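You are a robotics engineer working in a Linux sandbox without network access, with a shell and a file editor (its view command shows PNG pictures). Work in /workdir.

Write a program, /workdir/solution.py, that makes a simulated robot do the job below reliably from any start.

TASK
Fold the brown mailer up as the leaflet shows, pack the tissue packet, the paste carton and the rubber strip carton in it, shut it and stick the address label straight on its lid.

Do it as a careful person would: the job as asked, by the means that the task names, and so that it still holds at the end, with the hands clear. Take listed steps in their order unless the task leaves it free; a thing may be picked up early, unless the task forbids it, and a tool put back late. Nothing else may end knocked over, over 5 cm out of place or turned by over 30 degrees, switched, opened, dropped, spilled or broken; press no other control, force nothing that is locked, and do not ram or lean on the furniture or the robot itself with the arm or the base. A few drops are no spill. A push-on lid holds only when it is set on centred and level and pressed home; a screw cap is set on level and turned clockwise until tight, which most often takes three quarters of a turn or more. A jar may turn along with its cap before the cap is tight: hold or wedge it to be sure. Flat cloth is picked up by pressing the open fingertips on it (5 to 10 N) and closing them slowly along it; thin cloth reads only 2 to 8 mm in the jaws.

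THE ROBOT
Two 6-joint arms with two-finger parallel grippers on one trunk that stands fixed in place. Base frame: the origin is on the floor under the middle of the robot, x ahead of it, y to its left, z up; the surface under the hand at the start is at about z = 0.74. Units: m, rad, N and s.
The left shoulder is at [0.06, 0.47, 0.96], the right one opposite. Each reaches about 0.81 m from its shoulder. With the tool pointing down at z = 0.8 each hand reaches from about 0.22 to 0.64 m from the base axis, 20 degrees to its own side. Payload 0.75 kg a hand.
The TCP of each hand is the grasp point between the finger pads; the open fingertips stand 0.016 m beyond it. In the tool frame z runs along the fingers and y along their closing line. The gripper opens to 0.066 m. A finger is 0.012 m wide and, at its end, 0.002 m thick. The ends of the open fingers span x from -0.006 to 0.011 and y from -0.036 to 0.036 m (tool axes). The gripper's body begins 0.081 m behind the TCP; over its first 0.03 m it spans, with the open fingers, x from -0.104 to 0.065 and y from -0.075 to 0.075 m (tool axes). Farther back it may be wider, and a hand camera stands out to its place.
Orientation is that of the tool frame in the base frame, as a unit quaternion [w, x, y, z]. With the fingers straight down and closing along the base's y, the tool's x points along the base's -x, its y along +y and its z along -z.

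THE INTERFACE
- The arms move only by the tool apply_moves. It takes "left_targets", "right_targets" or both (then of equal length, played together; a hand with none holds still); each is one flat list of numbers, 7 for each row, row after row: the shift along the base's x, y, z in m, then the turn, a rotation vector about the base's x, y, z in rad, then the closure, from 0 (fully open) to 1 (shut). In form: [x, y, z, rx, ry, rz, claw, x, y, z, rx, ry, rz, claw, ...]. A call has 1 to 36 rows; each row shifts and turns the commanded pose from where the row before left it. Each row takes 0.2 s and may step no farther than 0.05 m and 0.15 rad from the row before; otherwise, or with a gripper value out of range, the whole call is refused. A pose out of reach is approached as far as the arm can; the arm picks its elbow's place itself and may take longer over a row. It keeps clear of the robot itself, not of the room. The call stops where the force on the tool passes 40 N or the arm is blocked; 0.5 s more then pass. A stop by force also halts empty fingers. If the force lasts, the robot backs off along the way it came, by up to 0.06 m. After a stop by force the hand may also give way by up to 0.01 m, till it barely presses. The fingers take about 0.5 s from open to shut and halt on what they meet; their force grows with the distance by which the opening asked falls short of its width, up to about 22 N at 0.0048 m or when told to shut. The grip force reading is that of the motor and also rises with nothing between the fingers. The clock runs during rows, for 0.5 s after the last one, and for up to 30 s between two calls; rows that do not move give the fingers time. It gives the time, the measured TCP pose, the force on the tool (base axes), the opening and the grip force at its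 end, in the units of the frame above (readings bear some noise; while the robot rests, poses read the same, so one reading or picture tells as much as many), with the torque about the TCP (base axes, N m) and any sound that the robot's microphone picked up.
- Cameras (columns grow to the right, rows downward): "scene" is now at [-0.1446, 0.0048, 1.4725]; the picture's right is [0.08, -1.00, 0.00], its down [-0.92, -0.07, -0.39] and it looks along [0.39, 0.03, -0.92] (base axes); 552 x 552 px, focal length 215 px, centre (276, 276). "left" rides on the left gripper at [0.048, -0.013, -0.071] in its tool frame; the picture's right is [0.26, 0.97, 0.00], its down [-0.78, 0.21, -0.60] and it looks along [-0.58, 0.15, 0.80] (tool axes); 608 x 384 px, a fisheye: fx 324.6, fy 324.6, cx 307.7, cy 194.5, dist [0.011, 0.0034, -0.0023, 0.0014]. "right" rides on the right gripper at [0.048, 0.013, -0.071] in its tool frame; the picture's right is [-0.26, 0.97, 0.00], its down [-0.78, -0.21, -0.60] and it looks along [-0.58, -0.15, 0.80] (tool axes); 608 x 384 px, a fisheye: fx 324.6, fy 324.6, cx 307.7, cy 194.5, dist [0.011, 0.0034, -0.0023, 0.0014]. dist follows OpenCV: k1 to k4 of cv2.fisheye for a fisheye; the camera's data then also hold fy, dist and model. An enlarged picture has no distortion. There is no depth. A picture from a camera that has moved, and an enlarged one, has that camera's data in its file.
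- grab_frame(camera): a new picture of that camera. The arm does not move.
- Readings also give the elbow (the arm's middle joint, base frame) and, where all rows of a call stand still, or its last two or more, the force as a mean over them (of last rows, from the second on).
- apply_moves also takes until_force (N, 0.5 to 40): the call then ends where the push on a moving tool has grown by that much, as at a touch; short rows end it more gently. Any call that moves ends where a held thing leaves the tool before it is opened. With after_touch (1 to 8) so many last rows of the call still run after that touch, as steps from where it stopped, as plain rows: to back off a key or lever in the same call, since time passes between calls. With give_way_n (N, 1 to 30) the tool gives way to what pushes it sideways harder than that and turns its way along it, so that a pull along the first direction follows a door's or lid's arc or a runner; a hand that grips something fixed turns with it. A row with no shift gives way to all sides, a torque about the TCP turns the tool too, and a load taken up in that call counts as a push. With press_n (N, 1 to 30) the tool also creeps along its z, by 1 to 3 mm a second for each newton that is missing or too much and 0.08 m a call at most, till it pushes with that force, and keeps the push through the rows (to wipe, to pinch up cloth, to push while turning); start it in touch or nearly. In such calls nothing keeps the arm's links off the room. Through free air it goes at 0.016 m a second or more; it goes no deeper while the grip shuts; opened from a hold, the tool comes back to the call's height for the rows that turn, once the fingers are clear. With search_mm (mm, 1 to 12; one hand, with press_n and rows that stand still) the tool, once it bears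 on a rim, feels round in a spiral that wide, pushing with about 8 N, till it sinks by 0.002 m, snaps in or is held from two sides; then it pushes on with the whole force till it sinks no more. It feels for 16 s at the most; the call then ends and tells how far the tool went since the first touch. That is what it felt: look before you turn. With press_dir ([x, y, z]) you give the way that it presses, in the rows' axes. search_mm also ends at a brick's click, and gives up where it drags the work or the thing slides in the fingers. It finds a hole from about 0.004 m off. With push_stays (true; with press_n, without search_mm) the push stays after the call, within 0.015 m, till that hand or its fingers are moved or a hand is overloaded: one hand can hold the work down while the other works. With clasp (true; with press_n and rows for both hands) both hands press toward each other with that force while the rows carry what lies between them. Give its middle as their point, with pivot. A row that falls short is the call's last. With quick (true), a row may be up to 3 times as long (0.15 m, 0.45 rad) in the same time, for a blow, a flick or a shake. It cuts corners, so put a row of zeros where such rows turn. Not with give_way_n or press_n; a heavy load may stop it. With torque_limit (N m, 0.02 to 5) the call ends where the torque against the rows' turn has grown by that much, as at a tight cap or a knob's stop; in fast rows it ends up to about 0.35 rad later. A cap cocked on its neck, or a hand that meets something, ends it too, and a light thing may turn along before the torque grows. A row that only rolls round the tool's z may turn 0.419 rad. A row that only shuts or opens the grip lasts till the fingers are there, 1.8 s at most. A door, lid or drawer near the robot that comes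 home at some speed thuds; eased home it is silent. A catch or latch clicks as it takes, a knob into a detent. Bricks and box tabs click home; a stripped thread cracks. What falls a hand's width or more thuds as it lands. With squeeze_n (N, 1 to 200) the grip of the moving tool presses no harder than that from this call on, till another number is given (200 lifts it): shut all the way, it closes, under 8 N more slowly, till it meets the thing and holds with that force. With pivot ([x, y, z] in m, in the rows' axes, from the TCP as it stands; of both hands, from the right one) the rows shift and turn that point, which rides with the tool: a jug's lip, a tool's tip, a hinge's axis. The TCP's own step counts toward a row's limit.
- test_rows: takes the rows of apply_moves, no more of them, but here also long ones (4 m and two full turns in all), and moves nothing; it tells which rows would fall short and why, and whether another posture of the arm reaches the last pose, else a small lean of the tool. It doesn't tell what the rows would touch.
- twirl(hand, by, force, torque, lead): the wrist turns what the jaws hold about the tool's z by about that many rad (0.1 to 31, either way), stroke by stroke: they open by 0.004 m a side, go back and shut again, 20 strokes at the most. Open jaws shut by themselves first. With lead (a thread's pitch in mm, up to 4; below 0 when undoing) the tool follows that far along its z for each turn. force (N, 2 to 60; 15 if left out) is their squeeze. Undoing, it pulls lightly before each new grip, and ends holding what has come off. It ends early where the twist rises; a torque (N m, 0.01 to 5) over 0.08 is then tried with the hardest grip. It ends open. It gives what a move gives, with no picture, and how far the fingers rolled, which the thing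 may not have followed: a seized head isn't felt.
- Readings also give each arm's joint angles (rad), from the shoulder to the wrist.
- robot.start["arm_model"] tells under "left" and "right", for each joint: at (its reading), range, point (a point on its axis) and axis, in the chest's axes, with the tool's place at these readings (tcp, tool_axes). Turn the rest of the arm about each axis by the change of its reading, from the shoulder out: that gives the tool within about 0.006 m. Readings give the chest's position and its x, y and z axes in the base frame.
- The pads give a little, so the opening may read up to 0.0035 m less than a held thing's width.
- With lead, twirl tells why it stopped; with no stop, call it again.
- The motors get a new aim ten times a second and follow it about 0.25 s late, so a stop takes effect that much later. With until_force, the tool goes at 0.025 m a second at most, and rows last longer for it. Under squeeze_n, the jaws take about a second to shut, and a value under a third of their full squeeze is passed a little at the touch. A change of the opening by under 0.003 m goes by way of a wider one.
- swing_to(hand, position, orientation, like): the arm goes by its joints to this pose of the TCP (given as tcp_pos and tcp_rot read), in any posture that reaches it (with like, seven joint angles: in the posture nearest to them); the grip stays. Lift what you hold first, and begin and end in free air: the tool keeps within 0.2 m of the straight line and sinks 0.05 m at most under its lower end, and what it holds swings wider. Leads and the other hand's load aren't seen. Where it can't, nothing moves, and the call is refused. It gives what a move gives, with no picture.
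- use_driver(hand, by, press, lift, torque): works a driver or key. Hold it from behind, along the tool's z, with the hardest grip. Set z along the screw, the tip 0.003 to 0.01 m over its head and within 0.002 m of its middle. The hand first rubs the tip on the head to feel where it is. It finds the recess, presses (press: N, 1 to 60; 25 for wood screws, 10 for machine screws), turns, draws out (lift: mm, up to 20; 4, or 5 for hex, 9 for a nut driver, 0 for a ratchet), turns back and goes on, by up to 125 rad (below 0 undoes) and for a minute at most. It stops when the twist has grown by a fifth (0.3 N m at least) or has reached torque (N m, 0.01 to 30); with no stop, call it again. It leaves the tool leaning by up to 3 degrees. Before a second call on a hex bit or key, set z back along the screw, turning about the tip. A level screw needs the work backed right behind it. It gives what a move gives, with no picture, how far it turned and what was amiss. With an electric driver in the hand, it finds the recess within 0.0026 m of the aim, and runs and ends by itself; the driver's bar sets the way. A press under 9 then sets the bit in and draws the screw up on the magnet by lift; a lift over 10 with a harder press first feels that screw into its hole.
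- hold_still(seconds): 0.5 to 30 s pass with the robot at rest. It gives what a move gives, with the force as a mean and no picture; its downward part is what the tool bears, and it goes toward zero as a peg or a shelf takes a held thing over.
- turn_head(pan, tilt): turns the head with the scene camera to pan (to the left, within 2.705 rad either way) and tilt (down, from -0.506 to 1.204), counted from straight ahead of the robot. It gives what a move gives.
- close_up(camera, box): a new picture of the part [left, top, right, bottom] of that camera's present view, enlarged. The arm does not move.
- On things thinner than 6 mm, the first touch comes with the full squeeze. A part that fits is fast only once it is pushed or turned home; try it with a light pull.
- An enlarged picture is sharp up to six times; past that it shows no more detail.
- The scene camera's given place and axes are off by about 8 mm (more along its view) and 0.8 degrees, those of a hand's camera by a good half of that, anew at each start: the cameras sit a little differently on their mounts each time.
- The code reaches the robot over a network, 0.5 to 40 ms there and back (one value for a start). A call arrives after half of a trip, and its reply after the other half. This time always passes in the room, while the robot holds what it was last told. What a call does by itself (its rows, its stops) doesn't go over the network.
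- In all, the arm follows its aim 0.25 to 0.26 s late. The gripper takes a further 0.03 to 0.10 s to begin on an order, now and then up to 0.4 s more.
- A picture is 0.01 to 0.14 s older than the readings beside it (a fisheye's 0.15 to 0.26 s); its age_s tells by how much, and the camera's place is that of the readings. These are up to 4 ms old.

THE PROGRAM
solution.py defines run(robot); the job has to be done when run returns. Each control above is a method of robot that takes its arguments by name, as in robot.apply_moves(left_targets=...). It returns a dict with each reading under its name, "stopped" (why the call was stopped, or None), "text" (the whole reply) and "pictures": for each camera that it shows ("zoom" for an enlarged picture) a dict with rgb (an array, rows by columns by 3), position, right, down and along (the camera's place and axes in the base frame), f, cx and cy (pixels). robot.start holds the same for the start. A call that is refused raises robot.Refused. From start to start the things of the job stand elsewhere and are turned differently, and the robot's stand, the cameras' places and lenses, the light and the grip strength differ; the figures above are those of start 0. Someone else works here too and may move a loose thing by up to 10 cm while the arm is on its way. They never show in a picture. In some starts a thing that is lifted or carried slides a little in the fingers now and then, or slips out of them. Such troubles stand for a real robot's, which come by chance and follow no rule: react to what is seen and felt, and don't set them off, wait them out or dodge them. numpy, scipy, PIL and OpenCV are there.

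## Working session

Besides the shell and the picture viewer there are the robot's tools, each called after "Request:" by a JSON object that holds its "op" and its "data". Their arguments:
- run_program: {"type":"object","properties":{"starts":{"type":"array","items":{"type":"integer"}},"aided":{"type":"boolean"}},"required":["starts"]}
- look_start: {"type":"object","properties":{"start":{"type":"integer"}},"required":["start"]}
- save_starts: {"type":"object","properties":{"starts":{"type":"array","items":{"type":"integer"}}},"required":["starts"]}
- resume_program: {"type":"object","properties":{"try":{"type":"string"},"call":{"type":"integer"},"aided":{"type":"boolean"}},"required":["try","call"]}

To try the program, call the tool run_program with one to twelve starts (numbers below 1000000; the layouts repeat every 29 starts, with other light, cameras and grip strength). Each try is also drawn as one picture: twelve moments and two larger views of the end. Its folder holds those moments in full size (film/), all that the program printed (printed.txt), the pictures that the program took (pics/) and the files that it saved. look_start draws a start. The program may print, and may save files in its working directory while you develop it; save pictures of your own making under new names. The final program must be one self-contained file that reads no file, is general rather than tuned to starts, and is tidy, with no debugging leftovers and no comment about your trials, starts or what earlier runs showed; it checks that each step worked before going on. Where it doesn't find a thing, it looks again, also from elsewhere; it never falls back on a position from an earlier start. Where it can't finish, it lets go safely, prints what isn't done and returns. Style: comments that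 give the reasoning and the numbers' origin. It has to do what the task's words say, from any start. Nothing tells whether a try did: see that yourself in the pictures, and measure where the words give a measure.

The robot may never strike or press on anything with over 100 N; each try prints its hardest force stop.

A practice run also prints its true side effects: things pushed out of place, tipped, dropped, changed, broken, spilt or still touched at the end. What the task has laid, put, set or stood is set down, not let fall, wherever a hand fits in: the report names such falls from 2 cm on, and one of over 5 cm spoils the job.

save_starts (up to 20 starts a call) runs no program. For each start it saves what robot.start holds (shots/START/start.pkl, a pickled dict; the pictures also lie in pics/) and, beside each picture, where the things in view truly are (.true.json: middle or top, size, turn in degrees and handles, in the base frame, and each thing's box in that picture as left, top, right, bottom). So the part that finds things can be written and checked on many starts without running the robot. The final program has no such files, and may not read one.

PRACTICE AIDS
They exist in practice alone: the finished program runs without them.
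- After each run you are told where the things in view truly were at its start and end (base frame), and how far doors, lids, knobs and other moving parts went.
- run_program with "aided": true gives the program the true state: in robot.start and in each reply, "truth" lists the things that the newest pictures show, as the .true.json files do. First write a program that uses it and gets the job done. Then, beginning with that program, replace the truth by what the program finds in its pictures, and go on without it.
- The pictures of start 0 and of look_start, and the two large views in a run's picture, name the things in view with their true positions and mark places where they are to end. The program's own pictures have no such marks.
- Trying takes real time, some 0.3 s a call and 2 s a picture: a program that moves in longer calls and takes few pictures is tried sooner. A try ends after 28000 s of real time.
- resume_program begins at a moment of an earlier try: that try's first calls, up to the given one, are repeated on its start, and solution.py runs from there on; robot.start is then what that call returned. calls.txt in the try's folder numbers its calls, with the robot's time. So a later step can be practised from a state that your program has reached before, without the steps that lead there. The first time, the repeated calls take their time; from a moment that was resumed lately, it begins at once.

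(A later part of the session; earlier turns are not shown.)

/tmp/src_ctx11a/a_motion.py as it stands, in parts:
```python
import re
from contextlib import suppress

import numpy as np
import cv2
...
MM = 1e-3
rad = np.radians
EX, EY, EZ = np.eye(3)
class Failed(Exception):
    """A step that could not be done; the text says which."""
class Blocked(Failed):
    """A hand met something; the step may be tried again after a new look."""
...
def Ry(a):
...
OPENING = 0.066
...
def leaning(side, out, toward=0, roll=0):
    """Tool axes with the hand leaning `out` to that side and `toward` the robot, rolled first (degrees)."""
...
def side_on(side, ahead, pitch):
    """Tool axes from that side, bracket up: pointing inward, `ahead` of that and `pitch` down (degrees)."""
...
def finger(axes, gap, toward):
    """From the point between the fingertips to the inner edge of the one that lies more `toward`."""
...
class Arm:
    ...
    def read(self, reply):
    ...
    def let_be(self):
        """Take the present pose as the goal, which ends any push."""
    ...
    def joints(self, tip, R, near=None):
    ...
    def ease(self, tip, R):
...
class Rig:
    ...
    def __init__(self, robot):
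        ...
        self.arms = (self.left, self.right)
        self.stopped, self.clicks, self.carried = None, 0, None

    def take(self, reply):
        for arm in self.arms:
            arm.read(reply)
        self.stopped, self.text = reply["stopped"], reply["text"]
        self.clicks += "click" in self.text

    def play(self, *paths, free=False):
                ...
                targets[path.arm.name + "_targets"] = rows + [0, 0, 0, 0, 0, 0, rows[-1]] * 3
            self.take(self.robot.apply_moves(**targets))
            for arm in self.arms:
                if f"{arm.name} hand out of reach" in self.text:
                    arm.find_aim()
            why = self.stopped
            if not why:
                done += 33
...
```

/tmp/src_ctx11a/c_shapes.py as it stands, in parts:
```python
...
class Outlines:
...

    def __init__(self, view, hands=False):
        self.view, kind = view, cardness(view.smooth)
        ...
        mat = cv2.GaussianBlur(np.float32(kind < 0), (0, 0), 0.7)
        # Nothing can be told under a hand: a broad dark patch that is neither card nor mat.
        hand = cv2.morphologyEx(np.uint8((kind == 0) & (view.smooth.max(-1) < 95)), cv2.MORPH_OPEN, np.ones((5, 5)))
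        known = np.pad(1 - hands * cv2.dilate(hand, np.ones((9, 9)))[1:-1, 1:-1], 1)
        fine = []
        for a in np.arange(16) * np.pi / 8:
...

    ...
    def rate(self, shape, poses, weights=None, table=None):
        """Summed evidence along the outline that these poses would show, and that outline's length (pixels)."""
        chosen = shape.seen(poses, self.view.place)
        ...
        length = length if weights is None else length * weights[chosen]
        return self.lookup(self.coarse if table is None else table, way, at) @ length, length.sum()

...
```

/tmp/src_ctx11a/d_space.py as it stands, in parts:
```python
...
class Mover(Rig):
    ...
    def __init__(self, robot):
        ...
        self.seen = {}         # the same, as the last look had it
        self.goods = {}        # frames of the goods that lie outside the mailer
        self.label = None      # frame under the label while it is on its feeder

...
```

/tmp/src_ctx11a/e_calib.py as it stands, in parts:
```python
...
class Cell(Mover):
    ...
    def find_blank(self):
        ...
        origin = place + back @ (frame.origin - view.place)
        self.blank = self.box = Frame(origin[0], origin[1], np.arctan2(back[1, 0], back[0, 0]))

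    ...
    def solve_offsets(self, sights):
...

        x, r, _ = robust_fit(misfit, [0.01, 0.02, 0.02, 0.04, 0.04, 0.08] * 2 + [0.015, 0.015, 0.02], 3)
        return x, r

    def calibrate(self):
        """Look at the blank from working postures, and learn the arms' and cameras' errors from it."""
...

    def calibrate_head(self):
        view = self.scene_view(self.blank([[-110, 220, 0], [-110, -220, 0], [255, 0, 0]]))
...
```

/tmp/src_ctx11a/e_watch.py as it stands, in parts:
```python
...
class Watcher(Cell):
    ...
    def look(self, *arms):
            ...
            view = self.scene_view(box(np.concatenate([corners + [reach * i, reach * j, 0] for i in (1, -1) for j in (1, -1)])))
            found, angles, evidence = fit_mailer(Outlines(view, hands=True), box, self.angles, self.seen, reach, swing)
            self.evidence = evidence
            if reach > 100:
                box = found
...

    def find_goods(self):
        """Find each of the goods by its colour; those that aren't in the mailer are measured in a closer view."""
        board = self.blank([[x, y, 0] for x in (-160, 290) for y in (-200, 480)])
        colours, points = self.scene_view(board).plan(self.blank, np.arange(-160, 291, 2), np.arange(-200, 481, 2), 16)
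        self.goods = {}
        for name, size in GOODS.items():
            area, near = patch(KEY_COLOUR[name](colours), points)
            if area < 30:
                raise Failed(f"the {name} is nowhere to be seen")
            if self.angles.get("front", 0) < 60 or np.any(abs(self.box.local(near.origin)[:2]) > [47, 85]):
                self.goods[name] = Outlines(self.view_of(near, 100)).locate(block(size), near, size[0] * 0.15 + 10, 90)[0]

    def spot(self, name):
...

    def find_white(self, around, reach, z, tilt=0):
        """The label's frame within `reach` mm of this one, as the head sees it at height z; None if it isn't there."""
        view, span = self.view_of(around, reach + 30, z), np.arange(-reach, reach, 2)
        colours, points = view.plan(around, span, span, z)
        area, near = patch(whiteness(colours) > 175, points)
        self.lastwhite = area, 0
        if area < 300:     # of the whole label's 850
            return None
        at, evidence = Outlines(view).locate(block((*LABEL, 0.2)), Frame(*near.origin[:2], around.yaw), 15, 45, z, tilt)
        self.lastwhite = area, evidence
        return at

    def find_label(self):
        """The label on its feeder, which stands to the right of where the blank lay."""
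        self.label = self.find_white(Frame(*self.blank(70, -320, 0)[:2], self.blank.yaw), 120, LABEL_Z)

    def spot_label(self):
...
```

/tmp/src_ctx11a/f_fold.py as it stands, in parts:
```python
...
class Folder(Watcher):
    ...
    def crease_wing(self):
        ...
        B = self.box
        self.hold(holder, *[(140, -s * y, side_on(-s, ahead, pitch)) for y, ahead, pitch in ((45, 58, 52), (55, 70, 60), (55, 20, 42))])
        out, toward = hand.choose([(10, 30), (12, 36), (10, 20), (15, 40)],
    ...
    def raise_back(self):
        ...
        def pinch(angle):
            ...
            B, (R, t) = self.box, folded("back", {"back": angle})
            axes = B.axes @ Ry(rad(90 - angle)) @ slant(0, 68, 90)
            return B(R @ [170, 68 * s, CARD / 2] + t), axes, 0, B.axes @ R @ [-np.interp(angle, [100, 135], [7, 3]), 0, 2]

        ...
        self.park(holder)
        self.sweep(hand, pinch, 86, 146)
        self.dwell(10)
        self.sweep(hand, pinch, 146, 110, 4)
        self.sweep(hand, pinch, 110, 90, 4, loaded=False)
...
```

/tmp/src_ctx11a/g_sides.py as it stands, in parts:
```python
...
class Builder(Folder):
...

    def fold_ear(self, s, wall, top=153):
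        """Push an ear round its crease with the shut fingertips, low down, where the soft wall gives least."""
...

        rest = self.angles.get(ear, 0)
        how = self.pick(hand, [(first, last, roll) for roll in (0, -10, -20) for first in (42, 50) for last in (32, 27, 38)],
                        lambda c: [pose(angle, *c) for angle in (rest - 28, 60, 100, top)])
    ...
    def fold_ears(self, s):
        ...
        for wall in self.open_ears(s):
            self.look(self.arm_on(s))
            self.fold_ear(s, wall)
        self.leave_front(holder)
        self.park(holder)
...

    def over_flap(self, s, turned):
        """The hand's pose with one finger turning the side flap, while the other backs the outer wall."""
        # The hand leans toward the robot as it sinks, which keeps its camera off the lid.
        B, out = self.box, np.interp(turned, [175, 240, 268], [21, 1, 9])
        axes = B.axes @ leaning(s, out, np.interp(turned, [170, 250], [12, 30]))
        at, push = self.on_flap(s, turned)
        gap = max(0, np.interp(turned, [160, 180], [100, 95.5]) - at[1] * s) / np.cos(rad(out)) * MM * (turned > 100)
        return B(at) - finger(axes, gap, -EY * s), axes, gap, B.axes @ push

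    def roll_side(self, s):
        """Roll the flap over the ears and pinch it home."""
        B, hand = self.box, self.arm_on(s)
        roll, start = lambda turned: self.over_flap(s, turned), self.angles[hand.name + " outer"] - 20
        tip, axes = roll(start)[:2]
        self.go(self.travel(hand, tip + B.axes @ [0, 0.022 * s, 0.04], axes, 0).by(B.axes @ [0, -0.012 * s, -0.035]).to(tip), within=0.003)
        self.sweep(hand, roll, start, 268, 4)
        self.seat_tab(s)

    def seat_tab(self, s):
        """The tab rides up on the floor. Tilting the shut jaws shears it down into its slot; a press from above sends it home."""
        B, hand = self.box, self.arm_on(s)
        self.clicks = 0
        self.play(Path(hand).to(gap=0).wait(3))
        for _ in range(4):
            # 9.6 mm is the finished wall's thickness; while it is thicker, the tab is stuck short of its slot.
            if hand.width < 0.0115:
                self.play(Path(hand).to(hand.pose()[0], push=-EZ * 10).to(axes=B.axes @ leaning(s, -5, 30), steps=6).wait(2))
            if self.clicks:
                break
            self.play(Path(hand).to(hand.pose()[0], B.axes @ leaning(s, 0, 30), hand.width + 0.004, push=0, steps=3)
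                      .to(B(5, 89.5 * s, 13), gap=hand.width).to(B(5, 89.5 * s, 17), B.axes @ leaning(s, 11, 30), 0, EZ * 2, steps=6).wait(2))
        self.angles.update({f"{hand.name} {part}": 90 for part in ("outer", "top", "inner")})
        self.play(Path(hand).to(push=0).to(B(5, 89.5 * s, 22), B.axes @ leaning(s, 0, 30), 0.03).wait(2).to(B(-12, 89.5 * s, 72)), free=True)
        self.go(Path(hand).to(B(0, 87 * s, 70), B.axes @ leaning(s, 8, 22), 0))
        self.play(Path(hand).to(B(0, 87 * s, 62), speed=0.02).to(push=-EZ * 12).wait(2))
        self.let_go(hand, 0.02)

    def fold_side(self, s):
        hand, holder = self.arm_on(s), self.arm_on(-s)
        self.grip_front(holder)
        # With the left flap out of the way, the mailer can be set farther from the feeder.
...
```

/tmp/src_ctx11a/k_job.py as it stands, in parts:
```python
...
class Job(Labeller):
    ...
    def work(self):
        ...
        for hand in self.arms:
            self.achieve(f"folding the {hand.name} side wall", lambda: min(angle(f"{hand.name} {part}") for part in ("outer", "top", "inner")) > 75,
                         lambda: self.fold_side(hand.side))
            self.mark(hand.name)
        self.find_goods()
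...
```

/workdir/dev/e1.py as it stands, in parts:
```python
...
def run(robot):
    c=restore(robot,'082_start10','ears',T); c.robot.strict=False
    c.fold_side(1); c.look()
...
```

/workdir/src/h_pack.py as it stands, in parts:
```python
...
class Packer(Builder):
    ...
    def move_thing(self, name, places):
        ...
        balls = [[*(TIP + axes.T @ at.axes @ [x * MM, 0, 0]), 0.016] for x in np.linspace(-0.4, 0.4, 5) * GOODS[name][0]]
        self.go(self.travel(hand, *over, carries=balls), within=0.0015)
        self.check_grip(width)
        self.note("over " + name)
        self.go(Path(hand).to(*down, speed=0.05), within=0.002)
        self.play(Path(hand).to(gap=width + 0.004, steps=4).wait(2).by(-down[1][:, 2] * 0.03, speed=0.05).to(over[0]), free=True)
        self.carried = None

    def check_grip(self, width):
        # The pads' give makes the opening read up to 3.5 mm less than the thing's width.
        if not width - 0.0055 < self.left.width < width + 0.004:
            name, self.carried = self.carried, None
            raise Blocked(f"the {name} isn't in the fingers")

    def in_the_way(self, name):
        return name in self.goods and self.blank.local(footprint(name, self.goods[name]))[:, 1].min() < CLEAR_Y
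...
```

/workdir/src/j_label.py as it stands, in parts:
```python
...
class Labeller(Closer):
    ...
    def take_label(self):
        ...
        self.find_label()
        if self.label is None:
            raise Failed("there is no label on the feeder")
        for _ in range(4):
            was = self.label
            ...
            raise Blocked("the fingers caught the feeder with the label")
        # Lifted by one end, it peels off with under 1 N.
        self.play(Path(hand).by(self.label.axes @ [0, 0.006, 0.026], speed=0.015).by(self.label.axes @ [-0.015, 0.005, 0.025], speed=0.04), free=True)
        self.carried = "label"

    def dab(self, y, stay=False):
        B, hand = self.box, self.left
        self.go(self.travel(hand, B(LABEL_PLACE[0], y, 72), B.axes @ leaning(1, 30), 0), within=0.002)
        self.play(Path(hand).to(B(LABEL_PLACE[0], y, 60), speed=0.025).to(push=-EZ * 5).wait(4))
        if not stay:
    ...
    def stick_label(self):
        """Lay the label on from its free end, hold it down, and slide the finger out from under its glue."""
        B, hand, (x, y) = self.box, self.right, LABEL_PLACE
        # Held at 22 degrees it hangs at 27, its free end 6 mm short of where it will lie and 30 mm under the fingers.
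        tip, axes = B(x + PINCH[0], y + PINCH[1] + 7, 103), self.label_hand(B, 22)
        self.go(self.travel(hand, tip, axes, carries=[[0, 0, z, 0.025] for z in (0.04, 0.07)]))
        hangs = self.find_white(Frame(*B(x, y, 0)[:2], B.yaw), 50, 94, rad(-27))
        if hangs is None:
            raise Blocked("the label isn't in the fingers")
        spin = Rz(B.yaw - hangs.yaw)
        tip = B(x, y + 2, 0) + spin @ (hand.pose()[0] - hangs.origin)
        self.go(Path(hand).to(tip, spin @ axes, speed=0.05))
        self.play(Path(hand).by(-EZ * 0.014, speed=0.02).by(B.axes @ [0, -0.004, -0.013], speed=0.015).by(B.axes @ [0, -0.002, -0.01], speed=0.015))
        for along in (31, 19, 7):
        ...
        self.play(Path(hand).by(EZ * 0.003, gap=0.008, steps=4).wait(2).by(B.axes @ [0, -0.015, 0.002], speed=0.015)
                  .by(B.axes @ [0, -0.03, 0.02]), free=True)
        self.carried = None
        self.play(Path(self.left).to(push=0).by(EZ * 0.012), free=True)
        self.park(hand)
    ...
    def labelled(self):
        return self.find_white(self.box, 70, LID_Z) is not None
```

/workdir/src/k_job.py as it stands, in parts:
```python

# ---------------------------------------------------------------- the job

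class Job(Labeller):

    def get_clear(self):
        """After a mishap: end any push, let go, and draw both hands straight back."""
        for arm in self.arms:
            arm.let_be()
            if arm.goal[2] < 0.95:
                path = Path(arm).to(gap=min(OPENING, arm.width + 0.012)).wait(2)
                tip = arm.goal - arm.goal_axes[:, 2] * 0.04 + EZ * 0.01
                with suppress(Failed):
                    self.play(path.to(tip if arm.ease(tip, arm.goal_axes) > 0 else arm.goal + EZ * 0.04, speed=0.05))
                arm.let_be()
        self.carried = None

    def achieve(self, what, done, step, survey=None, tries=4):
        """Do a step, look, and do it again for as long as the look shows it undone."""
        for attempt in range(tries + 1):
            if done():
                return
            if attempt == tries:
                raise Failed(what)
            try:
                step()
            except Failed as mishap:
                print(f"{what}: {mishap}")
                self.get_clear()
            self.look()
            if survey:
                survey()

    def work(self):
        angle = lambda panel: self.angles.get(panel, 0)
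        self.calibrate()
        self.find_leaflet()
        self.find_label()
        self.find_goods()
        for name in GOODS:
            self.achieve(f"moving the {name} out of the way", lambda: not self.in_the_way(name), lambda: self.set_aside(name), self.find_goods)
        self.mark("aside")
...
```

View /workdir/my/a.png

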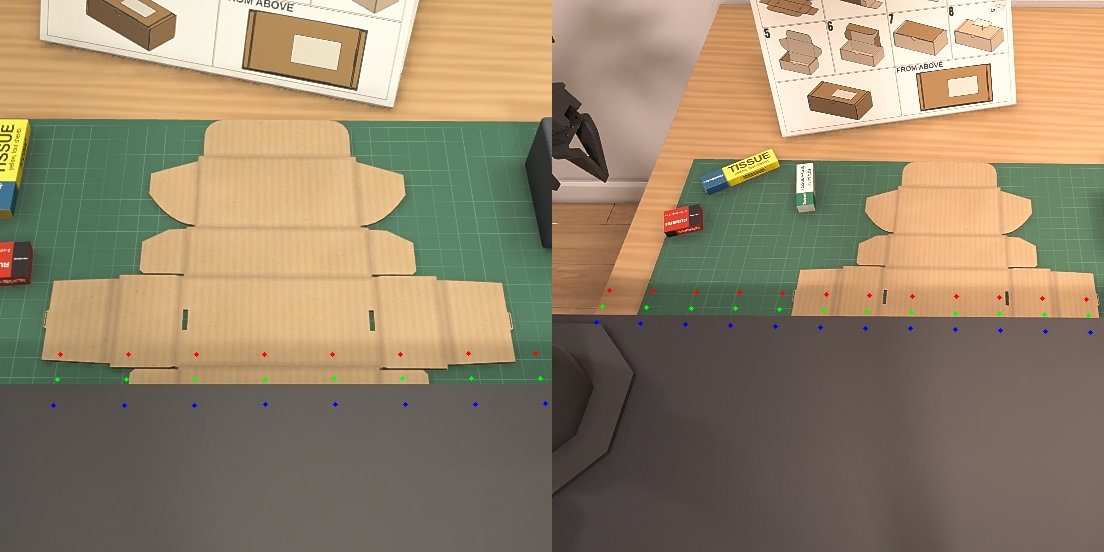

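```bash
cd /workdir && python3 - <<'E'
import re
p='src/c_shapes.py'; s=open(p).read()
s=s.replace('''        # Nothing can be told under a hand: a broad dark patch that is neither card nor mat.
        hand = cv2.morphologyEx(np.uint8((kind == 0) & (view.smooth.max(-1) < 95)), cv2.MORPH_OPEN, np.ones((5, 5)))
        known = np.pad(1 - hands * cv2.dilate(hand, np.ones((9, 9)))[1:-1, 1:-1], 1)
''','''        # The head can't see under a hand, a broad dark patch that is neither card nor mat, nor past the robot's platform.
        hidden = cv2.morphologyEx(np.uint8((kind == 0) & (view.smooth.max(-1) < 95)), cv2.MORPH_OPEN, np.ones((5, 5)))
        cv2.fillConvexPoly(hidden, np.int32(view.project(np.array([[x, y, 0.89] for x, y in ((0.155, 1), (0.155, -1), (-0.1, -1), (-0.1, 1))]))), 1)
        known = np.pad(1 - head * cv2.dilate(hidden, np.ones((9, 9)))[1:-1, 1:-1], 1)
        self.known = np.broadcast_to(known, (16, *known.shape))
''').replace('def __init__(self, view, hands=False):','def __init__(self, view, head=False):')
s=s.replace('''and that outline's length (pixels)."""''','''and the length of it that can be seen (pixels)."""''')
s=s.replace('''way, at) @ length, length.sum()''','''way, at) @ length, max(self.lookup(self.known, way, at) @ length, 1)''')
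open(p,'w').write(s)
p='src/e_watch.py'; s=open(p).read()
s=s.replace('hands=True','head=True'); open(p,'w').write(s)
E
./build.sh dev/e8.py; (python3 dev/vtest.py t '082_start7/d_*' > /tmp/o7 &  python3 dev/vtest.py t '082_start0/d_*' > /tmp/o0; wait); cat /tmp/o7 /tmp/o0 | sed 's/082_start//'
```

```text
7/d_053 q1.17 d [-0.9 0.1] -0.4 F=11/-1~ Tk=-3/e0 lfe=6/e0 rfe=5/-0 4s
7/d_074 q0.92 d [-1.1 0] -0.4 F=63/-1~ lfe=-0/e-4 5s
7/d_100 q0.89 d [-1.3 0.1] -0.0 F=63/1~ lfe=0/e-4 5s
7/d_113 q0.89 d [-1.3 0] -0.0 F=63/1~ B=3/-1~ lfe=1/e-4 5s
7/d_136 q0.64 d [-0.8 -0.6] -0.4 F=57/e50 Lid=-3/1 Tk=-3/0 lfe=-0/e-3 rfe=-1/e-4 rbe=3/0 5s
7/d_153 q0.73 d [-1 -0.3] -0.7 B=84/e90 Tk=3/e-3 lbe=-3/e4 rbe=-5/e3 5s
7/d_177 q0.90 d [-1.3 -0.3] -0.5  4s
7/d_186 q0.91 d [-1.3 -0.4] -0.5  4s
7/d_196 q0.88 d [-1.4 0.3] -0.4  4s
7/d_206 q0.89 d [-1.1 0.2] -0.7 lfe=92/e86 4s
7/d_218 q0.86 d [-1.3 0] -0.2  5s
7/d_226 q0.86 d [-1.4 -0.6] 0.1  4s
7/d_236 q0.88 d [-1.5 -0.1] -0.1  5s
7/d_241 q0.87 d [-1.1 -0.1] -0.4  4s
7/d_251 q0.89 d [-1.6 0.1] -0.2 lbe=86/e83 4s
7/d_255 q0.87 d [-1.2 0.1] -0.3 lfe=92/87 lw=6/1 4s
7/d_268 q0.86 d [-1.1 -0.6] -0.2 lfe=92/87 lw=6/1 rfe=93/e86 4s
7/d_281 q0.88 d [-1.5 -0.6] -0.3 B=78/e71 Tk=2/e5 lt=-3/0 4s
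7/d_301 q0.78 d [-0.6 -0.6] 0.1 rfe=94/85 4s
7/d_324 q0.77 d [-1.3 -0.1] -0.7 B=79/e84 lbe=81/e88 lo=49/e90 lt=77/49 li=33/68 rfe=93/74 5s
7/d_331 q0.77 d [-1.4 -0.8] 0.1 lfe=105/e93 rfe=93/75 4s
7/d_344 q0.81 d [-1.1 0] -0.6 lt=79/52 li=33/67 5s
7/d_350 q0.79 d [-0.7 0.6] -0.7 lt=75/e79 li=38/e33 rbe=88/83 5s
7/d_360 q0.82 d [-0.8 -0.1] 0.1 lt=70/53 li=43/65 rbe=83/e88 5s
0/d_054 q1.10 d [-1.3 -0.3] 0.4 B=3/e0 Tk=-4/e0 lbe=4/e0 lo=3/-0 ro=3/e0 4s
0/d_083 q1.09 d [-1.1 -0.3] 1.2 lo=3/-0 5s
0/d_105 q0.58 d [0.1 2] 0.5 F=58/e82 lfe=-1/e-4 lbe=4/0 rfe=-1/e11 rw=-5/2 5s
0/d_120 q0.65 d [-1.1 1.6] 1.1 B=81/e90 Tk=3/e-2 lbe=0/e4 rw=-1/e-5 5s
0/d_145 q0.73 d [-2.6 2.3] 0.8 lt=-4/0 rfe=-12/e-1 ro=4/e1 5s
0/d_154 q0.79 d [-1.9 1.1] 0.4 B=71/74 Lid=4/1 rbe=2/-1 5s
0/d_165 q0.73 d [-1.9 2.3] 1.2 lfe=-5/20 lt=-3/1 4s
0/d_171 q0.75 d [-2.4 2.2] 0.4 B=71/74 Lid=4/0 4s
0/d_181 q0.76 d [-2 2.3] 0.4 B=71/74 Lid=4/0 lfe=93/e86 4s
0/d_193 q0.72 d [-3.1 2.3] 0.6 lw=18/e15 lt=-4/1 rbe=-2/e2 4s
0/d_201 q0.71 d [-1.5 1.5] 0.4  4s
0/d_214 q0.72 d [-1.7 2.2] 0.9 lbe=76/84 rfe=88/92 4s
0/d_227 q0.70 d [-1.9 1.8] 0.8 B=67/e73 lbe=83/e76 lt=-2/1 rfe=95/e88 rt=-3/0 4s
0/d_245 q0.62 d [-1.2 2.4] 0.5 rfe=95/92 rbe=95/88 4s
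0/d_249 q0.62 d [-1.9 2.3] 0.5 lt=-3/1 rfe=87/e95 4s
0/d_255 q0.61 d [-1.6 1.9] 0.4 rbe=94/88 4s
0/d_259 q0.63 d [-2.2 2.2] 0.6 lt=-4/1 li=-2/1 rfe=82/e87 4s
0/d_266 q0.61 d [-1.7 2.1] 0.5 Lid=3/0 rbe=94/88 4s
0/d_270 q0.62 d [-2.3 1.4] 0.6 lt=-4/1 li=-2/1 4s
```

```bash
cd /workdir && python3 - <<'E'
p='src/g_sides.py'; s=open(p).read()
a=s.index('    def over_flap(self'); 
s=s[:a]+'''    def over_flap(self, s, turned):
        """The hand's pose with one finger turning the side flap, while the other backs the outer wall."""
        # The hand leans toward the robot as it sinks, which keeps its camera off the lid.
        B, out = self.box, np.interp(turned, [175, 240, 268], [21, -2, 5])
        axes = B.axes @ leaning(s, out, np.interp(turned, [170, 250], [12, 30]))
        at, push = self.on_flap(s, turned)
        gap = max(0, np.interp(turned, [160, 180], [100, 95.5]) - at[1] * s) / np.cos(rad(out)) * MM * (turned > 100)
        return B(at) - finger(axes, gap, -EY * s), axes, gap, B.axes @ push

    def astride_flap(self, s, angle):
        """The open hand astride a flap that has sprung back curled, one finger behind its outer wall."""
        B, outer = self.box, self.arm_on(s).name + " outer"
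        axes = B.axes @ leaning(s, np.interp(angle, [35, 90], [50, 21]), 14)
        return B(on_panel(outer, {outer: angle}, [-4, 133 * s, -2.5])) - finger(axes, OPENING, EY * s), axes, OPENING, np.zeros(3)

    def roll_side(self, s):
        """Roll the flap over the ears and down their inside."""
        B, hand = self.box, self.arm_on(s)
        roll, start = lambda turned: self.over_flap(s, turned), self.angles[hand.name + " outer"] - 20
        if self.angles[hand.name + " top"] + self.angles[hand.name + " inner"] < 45:
            tip, axes = roll(start)[:2]
            self.go(self.travel(hand, tip + B.axes @ [0, 0.022 * s, 0.04], axes, 0).by(B.axes @ [0, -0.012 * s, -0.035]).to(tip), within=0.003)
        else:
            tip, axes = self.astride_flap(s, start + 8)[:2]
            self.go(self.travel(hand, tip - axes[:, 2] * 0.05, axes, OPENING), within=0.003)
            self.play(Path(hand).to(tip, speed=0.06))
            self.sweep(hand, lambda angle: self.astride_flap(s, angle), start + 8, 90, 4)
            start = 185
            self.play(Path(hand).to(*roll(start), speed=0.04))
        self.sweep(hand, roll, start, 268, 4)

    def seat_tab(self, s):
        """Pinch the double wall. Tilting the shut jaws shears its inner half up or down, and so works the tab into its slot."""
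        hand = self.arm_on(s)
        tilt = lambda out: self.box.axes @ leaning(s, out, 30)
        self.play(Path(hand).to(gap=0).wait(3))
        for _ in range(3):
            # 9.6 mm is the finished wall's thickness; while it is thicker, the tab is stuck on the floor short of its slot.
            if hand.width > 0.011:
                at = hand.pose()[0]
                self.play(Path(hand).to(at, gap=hand.width + 0.002, push=0).wait(2).to(np.r_[at[:2], MAT_Z + 0.012], tilt(-5), steps=4).wait(1)
                          .to(gap=0).wait(4).to(axes=tilt(6), steps=5).wait(2))
        if not self.clicks:
            self.play(Path(hand).to(hand.pose()[0], push=-EZ * 8).to(axes=tilt(-12), steps=8).wait(2))
        # The rolling may have shifted the mailer; the wall is where the fingers are.
        at = hand.pose()[0]
        B = self.box = Frame(*self.box(0, self.box.local(at)[1] - 89.5 * s, 0)[:2], self.box.yaw)
        self.angles.update({f"{hand.name} {part}": 90 for part in ("outer", "top", "inner")})
        self.play(Path(hand).to(at, push=0).to(gap=0.03).to(B(5, 89.5 * s, 22), tilt(0)).to(B(-12, 89.5 * s, 72)), free=True)

    def press_side(self, s):
        """A tab that hasn't clicked is held up by the back ear; a press on the wall's top pulls that ear down."""
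        B, hand = self.box, self.arm_on(s)
        for y in (87, 85, 89):
            if not self.clicks:
                self.go(Path(hand).to(B(0, y * s, 70), B.axes @ leaning(s, 8, 22), 0))
                self.play(Path(hand).to(B(0, y * s, 62), speed=0.02).to(push=-EZ * 12).wait(3))
                self.let_go(hand, 0.01)

    def fold_side(self, s):
        hand, holder = self.arm_on(s), self.arm_on(-s)
        self.grip_front(holder)
        # With the left flap out of the way, the mailer can be set farther from the feeder.
        y = self.box.origin[1] if s > 0 else max(self.blank.origin[1], PACK_PLACE[1])
        if self.angles.get(hand.name + " outer", 0) < 30:
            self.raise_side(s, holder, Frame(WORK_X + 0.005, y))
        self.look(hand)
        if self.angles[hand.name + " outer"] < 30:
            raise Blocked("the flap didn't rise")
        if self.angles["back"] < 84:
            self.stand_back(hand)
        self.roll_side(s)
        self.seat_tab(s)
        self.press_side(s)
        self.park(hand)
        if s < 0 and self.clicks:
            self.carry_to_pack(holder)
        self.leave_front(holder)
        self.park(holder)
'''
s=s.replace('''    def fold_ear(self, s, wall, top=153):''','''    def fold_ear(self, s, wall):''').replace('''        rest = self.angles.get(ear, 0)
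''','''        # The back wall isn't held and gives way by some degrees.
        rest, top = self.angles.get(ear, 0), 153 if wall == "front" else 160
''')
s=s.replace('''            self.look(self.arm_on(s))
            self.fold_ear''','''            self.look(self.arm_on(s))
            self.angles["front"] = 90
            self.fold_ear''')
open(p,'w').write(s)
p='src/k_job.py'; s=open(p).read()
s=s.replace('''            self.achieve(f"folding the {hand.name} side wall", lambda: min(angle(f"{hand.name} {part}") for part in ("outer", "top", "inner")) > 75,
                         lambda: self.fold_side(hand.side))
''','''            self.clicks = 0
            self.achieve(f"folding the {hand.name} side wall", lambda: self.clicks and angle(hand.name + " outer") > 75, lambda: self.fold_side(hand.side))
''')
open(p,'w').write(s)
p='src/f_fold.py'; s=open(p).read()
s=s.replace('''self.hold(holder, *[(140, -s * y, side_on(-s, ahead, pitch)) for y, ahead, pitch in ((45, 58, 52), (55, 70, 60), (55, 20, 42))])''','''self.hold(holder, *[(x, -s * y, side_on(-s, ahead, pitch)) for x, y, ahead, pitch in (
            (140, 45, 58, 52), (140, 55, 70, 60), (140, 55, 20, 42), (118, 70, 30, 42), (118, 70, 40, 36))])''')
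s=s.replace('''            axes = B.axes @ Ry(rad(90 - angle)) @ slant(0, 68, 90)
''','''            # At the end it lags the lid, to keep its rail off the mat.
            axes = B.axes @ Ry(rad(90 - np.interp(angle, [0, 130, 150], [0, 130, 143]))) @ slant(0, 68, 90)
''').replace('''        self.sweep(hand, pinch, 86, 146)
        self.dwell(10)
        self.sweep(hand, pinch, 146, 110, 4)''','''        self.sweep(hand, pinch, 86, 150)
        self.dwell(10)
        self.sweep(hand, pinch, 150, 110, 4)''')
open(p,'w').write(s)
E
./build.sh dev/e8.py; cat > /tmp/p1.py <<'E'
exec(open('/workdir/dev/dry.py').read())
Dry.goods={}; Dry.label=None; Dry.carried=None
_p=Dry.pick
def pk(c,a,ch,p): r=_p(c,a,ch,p); print('  ',[v for v in r if not isinstance(v,np.ndarray)],end=''); return r
Dry.pick=pk
def steps(c):
    c.crease_flat_panel=lambda *a:None
    c.crease_wing(); c.look(); c.angles[c.roles()[1].name+' wing']=16
    c.raise_back(); c.look()
import sys
dry(steps,[int(a) for a in sys.argv[1:]])
E
(python3 /tmp/p1.py 0 7 17 10 13 > /tmp/o1 & python3 /tmp/p1.py 2 14 23 27 1 > /tmp/o2; wait); cat /tmp/o1 /tmp/o2 | cut -c1-700
```

```text
   [140, -55]   [18, -68]   [-10, -58]0 104s raise_back:1397 r rail/rw=0 
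   [140, 55]   [-10, 58]   [-10, 58]7 108s raise_back:1397 l rail/lw=0 
   [140, 45]   [-10, 58]   [-10, 58]17 109s raise_back:1397 l rail/lw=0 
   [140, -45]   [-10, -58]   [-10, -58]10 105s raise_back:1397 r rail/rw=0 
   [140, 55]   [-10, 58]   [-10, 58]13 106s wedge_under:1324 r ease=0.32 q[0.3 0.6 1.3 0.9 1.1 2.8] x1000; raise_back:1397 l rail/lw=0 
   [140, 45]   [-10, 58]2 79s raise_back:1397 l rail/lw=0 
   [140, 55]   [-10, 58]14 79s crease_wing:1348 l ease=0.28 q[-0.7 1.1 0.9 -0.8 0.5 1.1] x429; crease_wing:1353 l ease=0.28 q[-0.7 1.1 0.9 -0.8 0.5 1.1] x429; raise_back:1397 l rail/lw=0 
   [140, -45]   [-10, -58]23 74s raise_back:1397 r rail/rw=0 
   [140, -45]   [-10, -58]27 75s raise_back:1397 r rail/rw=0 
   [140, 45]   [-10, 58]   [-10, 58]1 108s raise_back:1397 l rail/lw=0 
```

```bash
cd /workdir && grep -n -i -E "reach|TEXT|STOP" runs/082_start14/printed.txt runs/082_start10/printed.txt | head; cat > /tmp/p2.py <<'E'
exec(open('/workdir/dev/dry.py').read())
Dry.goods={}; Dry.label=None; Dry.carried=None
c=Dry(14); B=c.box; a=c.left; out=[]
room,body=c.room(a),hand_balls(1,0)[10:]
for x in (118,140):
  for y in (45,55,70):
    for ahead in (10,20,30,45,58,70):
      for pitch in (35,42,48,54,60):
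        tip,R=B(x,y,5),side_on(1,ahead,pitch); e=a.ease(tip,R)
        if e>0: 
            q=a.joints(tip,R); out.append((round(min(e,0.3+25*room.clearance(*arm_balls(1,q,body))),2),round(e,2),x,y,ahead,pitch,q[[2,4]].round(2).tolist()))
for o in sorted(out)[::-1][:14]: print(o)
E
python3 /tmp/p2.py
```

```text
runs/082_start14/printed.txt:2:<aside 39>folding the back wall up: the left hand can't reach [ 0.5 -0.1  0.8]
runs/082_start14/printed.txt:4:folding the back wall up: the left hand can't reach [ 0.5 -0.1  0.8]
runs/082_start14/printed.txt:6:folding the back wall up: the left hand can't reach [ 0.5 -0.1  0.8]
runs/082_start14/printed.txt:8:folding the back wall up: the left hand can't reach [ 0.5 -0.1  0.8]
runs/082_start14/printed.txt:10:folding the back wall up: the left hand can't reach [ 0.5 -0.1  0.8]
runs/082_start14/printed.txt:12:folding the back wall up: the left hand can't reach [ 0.5 -0.1  0.8]
runs/082_start10/printed.txt:16:   STOP 248 row 8 (left hand): the force on the tool passed its limit a
runs/082_start10/printed.txt:17:folding the left side wall: stopped in row 8 (left hand): the force on the tool passed its limit at 40 N
runs/082_start10/printed.txt:20:   STOP 263 row 8 (left hand): the force on the tool passed its limit a
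runs/082_start10/printed.txt:21:folding the left side wall: stopped in row 8 (left hand): the force on the tool passed its limit at 44 N
(np.float64(0.38), np.float64(0.38), 118, 70, 58, 48, [1.04, 0.44])
(np.float64(0.38), np.float64(0.38), 118, 70, 20, 42, [1.11, 0.41])
(np.float64(0.38), np.float64(0.38), 118, 70, 20, 35, [1.2, 0.39])
(np.float64(0.36), np.float64(0.36), 118, 70, 45, 54, [0.96, 0.51])
(np.float64(0.36), np.float64(0.36), 118, 70, 30, 48, [1.08, 0.36])
(np.float64(0.36), np.float64(0.36), 118, 70, 20, 48, [1.01, 0.5])
(np.float64(0.36), np.float64(0.36), 118, 55, 45, 48, [1.01, 0.36])
(np.float64(0.35), np.float64(0.35), 140, 70, 45, 48, [0.98, 0.37])
(np.float64(0.35), np.float64(0.35), 118, 70, 30, 54, [0.94, 0.54])
(np.float64(0.35), np.float64(0.35), 118, 55, 58, 42, [1.05, 0.37])
(np.float64(0.35), np.float64(0.35), 118, 55, 30, 48, [0.99, 0.4])
(np.float64(0.35), np.float64(0.35), 118, 55, 20, 35, [1.13, 0.38])
(np.float64(0.34), np.float64(0.34), 140, 70, 58, 42, [1.04, 0.34])
(np.float64(0.34), np.float64(0.34), 118, 70, 70, 42, [1.02, 0.56])
```

```bash
cd /workdir && cat > /tmp/p2.py <<'E'
exec(open('/workdir/dev/offl.py').read())
c=load('082_start14','aside'); B=c.box; a=c.left; print(B.origin*1000,a.offset*1000)
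room,body=c.room(a),hand_balls(1,0)[10:]
for x,y,ahead,pitch in ((140, 45, 58, 52), (140, 55, 70, 60), (140, 55, 20, 42), (118, 70, 30, 42), (118, 70, 40, 36),(118,70,20,42),(118,70,58,48),(118,72,30,50),(118,72,15,35)):
    tip,R=B(x,y,5),B.axes@side_on(1,ahead,pitch); q=a.joints(tip,R)
    print(x,y,ahead,pitch,round(a.ease(tip,R),2),None if q is None else q.round(2).tolist())
E
python3 /tmp/p2.py
```

```text
[393.1 -121.1 749] [-28.5 9.3 -7.1 38.3 -44.2 -53.5]
140 45 58 52 -1 None
140 55 70 60 -1 None
140 55 20 42 -1 None
118 70 30 42 0.3 [-0.77, 1.01, 1.14, -0.9, 0.3, 1.08]
118 70 40 36 0.1 [-0.82, 0.99, 1.25, -2.55, 0.1, 2.59]
118 70 20 42 0.36 [-0.72, 1.05, 1.06, -1.01, 0.48, 1.32]
118 70 58 48 0.36 [-0.9, 1.05, 1.0, 0.52, 0.5, -0.73]
118 72 30 50 0.37 [-0.78, 1.04, 1.0, -0.43, 0.49, 0.6]
118 72 15 35 0.34 [-0.68, 1.07, 1.1, -1.41, 0.55, 1.78]
```

```bash
cd /workdir && python3 - <<'E'
def sub(p,*pairs):
    s=open(p).read()
    for a,b in pairs:
        assert a in s,(p,a[:60]); s=s.replace(a,b)
    open(p,'w').write(s)
sub('src/f_fold.py',('(118, 70, 30, 42), (118, 70, 40, 36))','(118, 70, 20, 42), (118, 72, 30, 50))'))
sub('src/a_motion.py',('''        self.stopped, self.clicks, self.carried = None, 0, None

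    def take(self, reply):
        for arm in self.arms:
            arm.read(reply)
        self.stopped, self.text = reply["stopped"], reply["text"]
        self.clicks += "click" in self.text
''','''        self.clicked, self.carried = False, None

    def take(self, reply):
        for arm in self.arms:
            arm.read(reply)
        self.clicked |= "click" in reply["text"]
        return reply
'''),('''            self.take(self.robot.apply_moves(**targets))
            for arm in self.arms:
                if f"{arm.name} hand out of reach" in self.text:
                    arm.find_aim()
            why = self.stopped
''','''            reply = self.take(self.robot.apply_moves(**targets))
            for arm in self.arms:
                if f"{arm.name} hand out of reach" in reply["text"]:
                    arm.find_aim()
            why = reply["stopped"]
'''))
sub('src/g_sides.py',('if not self.clicks:','if not self.clicked:'),('''        self.roll_side(s)
        self.seat_tab(s)
        self.press_side(s)
        self.park(hand)
        if s < 0 and self.clicks:
''','''        self.clicked = False
        try:
            self.roll_side(s)
            self.seat_tab(s)
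            self.press_side(s)
        finally:
            self.locked[s] |= self.clicked
        self.park(hand)
        if all(self.locked.values()):
'''))
sub('src/d_space.py',('''        self.goods = {}   ''','''        self.locked = {1: False, -1: False}     # whether that side's tab has clicked into its slot
        self.goods = {}   '''))
# calibration: repeat if the blank was moved meanwhile
s=open('src/e_calib.py').read()
a=s.index('    def calibrate(self)')
s=s[:a]+'''    def calibrate_arms(self):
        """Look at the blank from working postures and learn the arms' errors from it; gives its true frame, or None."""
        sights = {arm.name: [] for arm in self.arms}
        # Tip (x, y, z in mm, y to the hand's own side), lean outward, lean forward, roll (degrees).
        postures = [(10, 130, 130, 25, 0, 0), (30, 115, 80, 30, 10, 30), (20, 110, 70, 45, 0, -30),
                    (10, 120, 60, 30, -20, 70), (40, 110, 60, 35, 15, -75), (110, 110, 70, 35, -20, 0),
                    (-10, 125, 60, 15, 10, 10), (80, 120, 80, 50, -10, 45)]
        for x, y, z, out, ahead, roll in postures:
            paths = []
            for arm in self.arms:
                tip = self.blank(x, y * arm.side, z)
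                poses = [(tip + [further, 0, higher], leaning(arm.side, out + more, -ahead, roll))
                         for higher in (0, 0.04) for further in (0, 0.03, 0.06) for more in (0, 10, -10, 20)]
                poses = [pose for pose in poses if self.leeway(arm, *pose, OPENING) > 0.012]
                tip, axes = arm.choose(poses, lambda pose: [pose]) if poses else (tip, None)
                if poses and arm.ease(tip, axes) > 0.2:
                    paths.append(self.travel(arm, tip, axes, OPENING))
            self.play(*paths, free=True)
            for arm in self.arms:
                sight = self.sight_blank(arm, first=not sights[arm.name])
                if sight:
                    sights[arm.name].append(sight)
            if any(sights.values()):
                found = self.solve_offsets(sights)
                for k, arm in enumerate(self.arms):
                    arm.offset = found[6 * k:6 * k + 6]
                    arm.let_be()
        self.park()
        if all(len(sights[arm.name]) >= 4 and arm.mount_fit >= 55 for arm in self.arms):
            return Frame(*(self.blank.origin[:2] + found[12:14]), self.blank.yaw + found[14])

    def calibrate(self):
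        for arm in self.arms:
            arm.offset = np.zeros(6)
            arm.let_be()
            self.fit_mount(arm, View(self.robot.start["pictures"][arm.name]))
        self.aside()
        self.blank = self.box = self.find_blank()
        true, now = self.calibrate_arms(), self.find_blank()
        if true is None:
            raise Failed("the hand cameras couldn't make out the mailer")
        if np.linalg.norm(now.origin - self.blank.origin) > 0.004 or abs(now.yaw - self.blank.yaw) > 0.02:
            raise Failed("the mailer was moved meanwhile")
        self.blank = self.box = true
        self.calibrate_head()

'''+s[s.index('    def calibrate_head'):]
open('src/e_calib.py','w').write(s)
sub('src/e_calib.py',('''        self.blank = self.box = Frame(origin[0], origin[1], np.arctan2(back[1, 0], back[0, 0]))''','''        return Frame(origin[0], origin[1], np.arctan2(back[1, 0], back[0, 0]))'''),
('''        x, r, _ = robust_fit(misfit, [0.01, 0.02, 0.02, 0.04, 0.04, 0.08] * 2 + [0.015, 0.015, 0.02], 3)
        return x, r''','''        return robust_fit(misfit, [0.01, 0.02, 0.02, 0.04, 0.04, 0.08] * 2 + [0.015, 0.015, 0.02], 3)[0]'''))
sub('src/e_watch.py',('''            self.evidence = evidence
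''',''),('''        self.lastwhite = area, 0
''',''),('''        self.lastwhite = area, evidence
''',''),
('''    def find_goods(self):
        """Find each of the goods by its colour; those that aren't in the mailer are measured in a closer view."""
        board = self.blank([[x, y, 0] for x in (-160, 290) for y in (-200, 480)])
        colours, points = self.scene_view(board).plan(self.blank, np.arange(-160, 291, 2), np.arange(-200, 481, 2), 16)
        self.goods = {}
        for name, size in GOODS.items():
            area, near = patch(KEY_COLOUR[name](colours), points)
            if area < 30:
                raise Failed(f"the {name} is nowhere to be seen")
            if self.angles.get("front", 0) < 60 or np.any(abs(self.box.local(near.origin)[:2]) > [47, 85]):
                self.goods[name] = Outlines(self.view_of(near, 100)).locate(block(size), near, size[0] * 0.15 + 10, 90)[0]
''','''    def view_from_above(self, arm, at):
        """A picture from a hand high over this point, for what the head can't see."""
        poses = [(at + [-0.05, 0.06 * arm.side, up], leaning(arm.side, 15, toward)) for up in (0.2, 0.14) for toward in (20, 35)]
        self.play(self.travel(arm, *self.pick(arm, poses, lambda pose: [pose]), OPENING), free=True)
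        view = self.hand_view(arm)
        self.park(arm)
        return view

    def find_goods(self):
        """Find each of the goods by its colour, and measure those that aren't in the mailer."""
        missing, xs, ys = list(GOODS), np.arange(-160, 291, 2), np.arange(-200, 481, 2)
        for above in (None, self.box.origin, self.blank(70, 300, 0)):
            view = self.scene_view(self.blank([[x, y, 0] for x in xs[[0, -1]] for y in ys[[0, -1]]])) if above is None else self.view_from_above(self.left, above)
            colours, points = view.plan(self.blank, xs, ys, 16)
            for name in list(missing):
                area, near = patch(KEY_COLOUR[name](colours), points)
                if area < 30:
                    continue
                missing.remove(name)
                if self.angles.get("front", 0) > 60 and np.all(abs(self.box.local(near.origin)[:2]) < [47, 85]):
                    self.goods.pop(name, None)
                else:
                    close = Outlines(self.view_of(near, 100) if above is None else view)
                    self.goods[name] = close.locate(block(GOODS[name]), near, GOODS[name][0] * 0.15 + 10, 90)[0]
            if not missing:
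                return
        raise Failed(f"the {missing[0]} is nowhere to be seen")
'''),
('''    def find_white(self, around, reach, z, tilt=0):
        """The label's frame within `reach` mm of this one, as the head sees it at height z; None if it isn't there."""
        view, span = self.view_of(around, reach + 30, z), np.arange(-reach, reach, 2)''','''    def find_white(self, around, reach, z, tilt=0, view=None):
        """The label's frame within `reach` mm of this one, as the head sees it at height z; None if it isn't there."""
        view, span = view or self.view_of(around, reach + 30, z), np.arange(-reach, reach, 2)'''),
('''        at, evidence = Outlines(view).locate(block((*LABEL, 0.2)), Frame(*near.origin[:2], around.yaw), 15, 45, z, tilt)
        return at
''','''        return Outlines(view).locate(block((*LABEL, 0.2)), Frame(*near.origin[:2], around.yaw), 15, 45, z, tilt)[0]
'''),
('''        self.label = self.find_white(Frame(*self.blank(70, -320, 0)[:2], self.blank.yaw), 120, LABEL_Z)
''','''        around = Frame(*self.blank(70, -320, 0)[:2], self.blank.yaw)
        found = (self.find_white(around, 150, LABEL_Z)
                 or self.find_white(around, 150, LABEL_Z, view=self.view_from_above(self.right, around(0, 0, LABEL_Z))))
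        if found is None:
            raise Failed("there is no label on the feeder")
        self.label = found
'''))
sub('src/h_pack.py',('''        self.go(self.travel(hand, *over, carries=balls), within=0.0015)
        self.check_grip(width)
        self.note("over " + name)
        self.go(Path(hand).to(*down, speed=0.05), within=0.002)
        self.play(Path(hand).to(gap=width + 0.004, steps=4).wait(2).by(-down[1][:, 2] * 0.03, speed=0.05).to(over[0]), free=True)
        self.carried = None
''','''        try:
            self.go(self.travel(hand, *over, carries=balls), within=0.0015)
            self.check_grip(width)
            self.go(Path(hand).to(*down, speed=0.05), within=0.002)
        except Failed:
            # Whatever is still in the fingers goes back to where it came from.
            self.check_grip(width)
            hand.let_be()
            self.play(Path(hand).to(hand.goal + EZ * max(0.02, over[0][2] - hand.goal[2]), speed=0.06))
            self.play(self.travel(hand, tip + EZ * 0.03, axes, carries=balls).to(tip + EZ * MM, speed=0.04))
            raise
        self.carried = None
        self.play(Path(hand).to(gap=width + 0.004, steps=4).wait(2).by(-down[1][:, 2] * 0.03, speed=0.05).to(over[0]), free=True)
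'''),('''            name, self.carried = self.carried, None
            raise Blocked(f"the {name} isn't in the fingers")''','''            raise Blocked("it isn't in the fingers")'''))
sub('src/j_label.py',('''        if self.label is None:
            raise Failed("there is no label on the feeder")
''',''),
('''        # Lifted by one end, it peels off with under 1 N.
        self.play(Path(hand).by(self.label.axes @ [0, 0.006, 0.026], speed=0.015).by(self.label.axes @ [-0.015, 0.005, 0.025], speed=0.04), free=True)
        self.carried = "label"
''','''        # Lifted by one end, it peels off with under 1 N.
        self.carried = "label"
        self.play(Path(hand).by(self.label.axes @ [0, 0.006, 0.026], speed=0.015).by(self.label.axes @ [-0.015, 0.005, 0.025], speed=0.04), free=True)
'''),
('''        self.go(self.travel(hand, B(LABEL_PLACE[0], y, 72), B.axes @ leaning(1, 30), 0), within=0.002)
''','''        self.play(self.travel(hand, B(LABEL_PLACE[0], y, 72), B.axes @ leaning(1, 30), 0), free=True)
        self.settle(hand, within=0.002)
'''),
('''        B, hand, (x, y) = self.box, self.right, LABEL_PLACE
''','''        B, hand, (x, y) = self.box, self.right, LABEL_PLACE
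        if self.carried != "label":
            self.take_label()
'''),
('''        if hangs is None:
            raise''','''        if hangs is None:
            self.carried = None
            raise'''),
('''        self.play(Path(hand).by(-EZ * 0.014, speed=0.02)''','''        self.carried = None
        self.play(Path(hand).by(-EZ * 0.014, speed=0.02)'''),
('''                  .by(B.axes @ [0, -0.03, 0.02]), free=True)
        self.carried = None
''','''                  .by(B.axes @ [0, -0.03, 0.02]), free=True)
'''),
('''        return self.find_white(self.box, 70, LID_Z) is not None''','''        return self.carried is None and self.find_white(self.box, 70, LID_Z) is not None'''))
open('src/k_job.py','w').write('''

# ---------------------------------------------------------------- the job

class Job(Labeller):

    def get_clear(self):
        """After a mishap: end any push, let go of all but the label, and draw both hands straight back."""
        self.carried = self.carried if self.carried == "label" else None
        for arm in self.arms:
            arm.let_be()
            if arm.goal[2] < 0.95:
                path = Path(arm).to(gap=arm.gap if self.carried else min(OPENING, arm.width + 0.012)).wait(2)
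                tip = arm.goal - arm.goal_axes[:, 2] * 0.04 + EZ * 0.01
                with suppress(Failed):
                    self.play(path.to(tip if arm.ease(tip, arm.goal_axes) > 0 else arm.goal + EZ * 0.04, speed=0.05))
                arm.let_be()

    def survey(self):
        """Look at the mailer, and at the goods while they are being moved."""
        if self.head is not None:
            self.look()
            if self.angles["back"] < 8 and max(self.angles["left wing"], self.angles["right wing"]) < 8 or self.goods and all(self.locked.values()):
                self.find_goods()

    def get_to_know(self):
        self.calibrate()
        self.find_leaflet()
        self.find_label()

    def turn_back_up(self):
        if self.angles[self.roles()[1].name + " wing"] > 10 or self.angles["back"] > 8:
            self.raise_back()
        else:
            self.crease_wing()

    def plan(self):
        """The steps in the leaflet's order: what each is called, how to tell that it is done, and how to do it."""
        angle = lambda panel: self.angles[panel]
        shut = "shutting the lid", lambda: angle("back") + angle("lid") > 173, self.shut_lid
        return [
            ("finding the things", lambda: self.label is not None, self.get_to_know),
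            *((f"moving the {name} out of the way", lambda name=name: not self.in_the_way(name), partial(self.set_aside, name)) for name in GOODS),
            ("folding the back wall up", lambda: angle("back") > 65, self.turn_back_up),
            ("folding the front wall up", lambda: angle("front") > 70, self.raise_front),
            *((f"folding the {arm.name} ears in", lambda s=arm.side: not self.open_ears(s), partial(self.fold_ears, arm.side)) for arm in self.arms),
            *((f"folding the {arm.name} side wall", lambda arm=arm: self.locked[arm.side] and angle(arm.name + " outer") > 75,
               partial(self.fold_side, arm.side)) for arm in self.arms),
            *((f"packing the {name}", lambda name=name: name not in self.goods, partial(self.pack, name)) for name in GOODS),
            ("folding the lid's tuck and wings", lambda: angle("tuck") > 45 and not self.open_wings(), self.fold_flaps),
            shut,
            ("sticking the label on", self.labelled, self.stick_label),
            shut]

    def achieve(self, what, done, step):
        """Do a step, look, and do it again for as long as the look shows it undone."""
        for _ in range(6):
            if done():
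                return
            try:
                step()
            except Failed as mishap:
                print(f"{what}: {mishap}")
                self.get_clear()
            self.survey()
        if not done():
            raise Failed(f"{what} didn't succeed")

    def work(self, steps):
        for k, step in enumerate(steps):
            try:
                self.achieve(*step)
            except (Failed, self.robot.Refused) as reason:
                self.get_clear()
                with suppress(Failed):
                    self.park()
                print(f"Gave up: {reason}. Not done:", "; ".join(dict.fromkeys(what for what, _, _ in steps[k:])))
                return
        print("The mailer is folded, packed, shut and labelled.")


def run(robot):
    job = Job(robot)
    job.work(job.plan())
''')
sub('src/a_motion.py',('from contextlib import suppress\n','from contextlib import suppress\nfrom functools import partial\n'))
E
grep -n "self.stopped\|self.text\|clicks\|\.note(\|\.mark(" src/*.py
```

```text
(no output)
```

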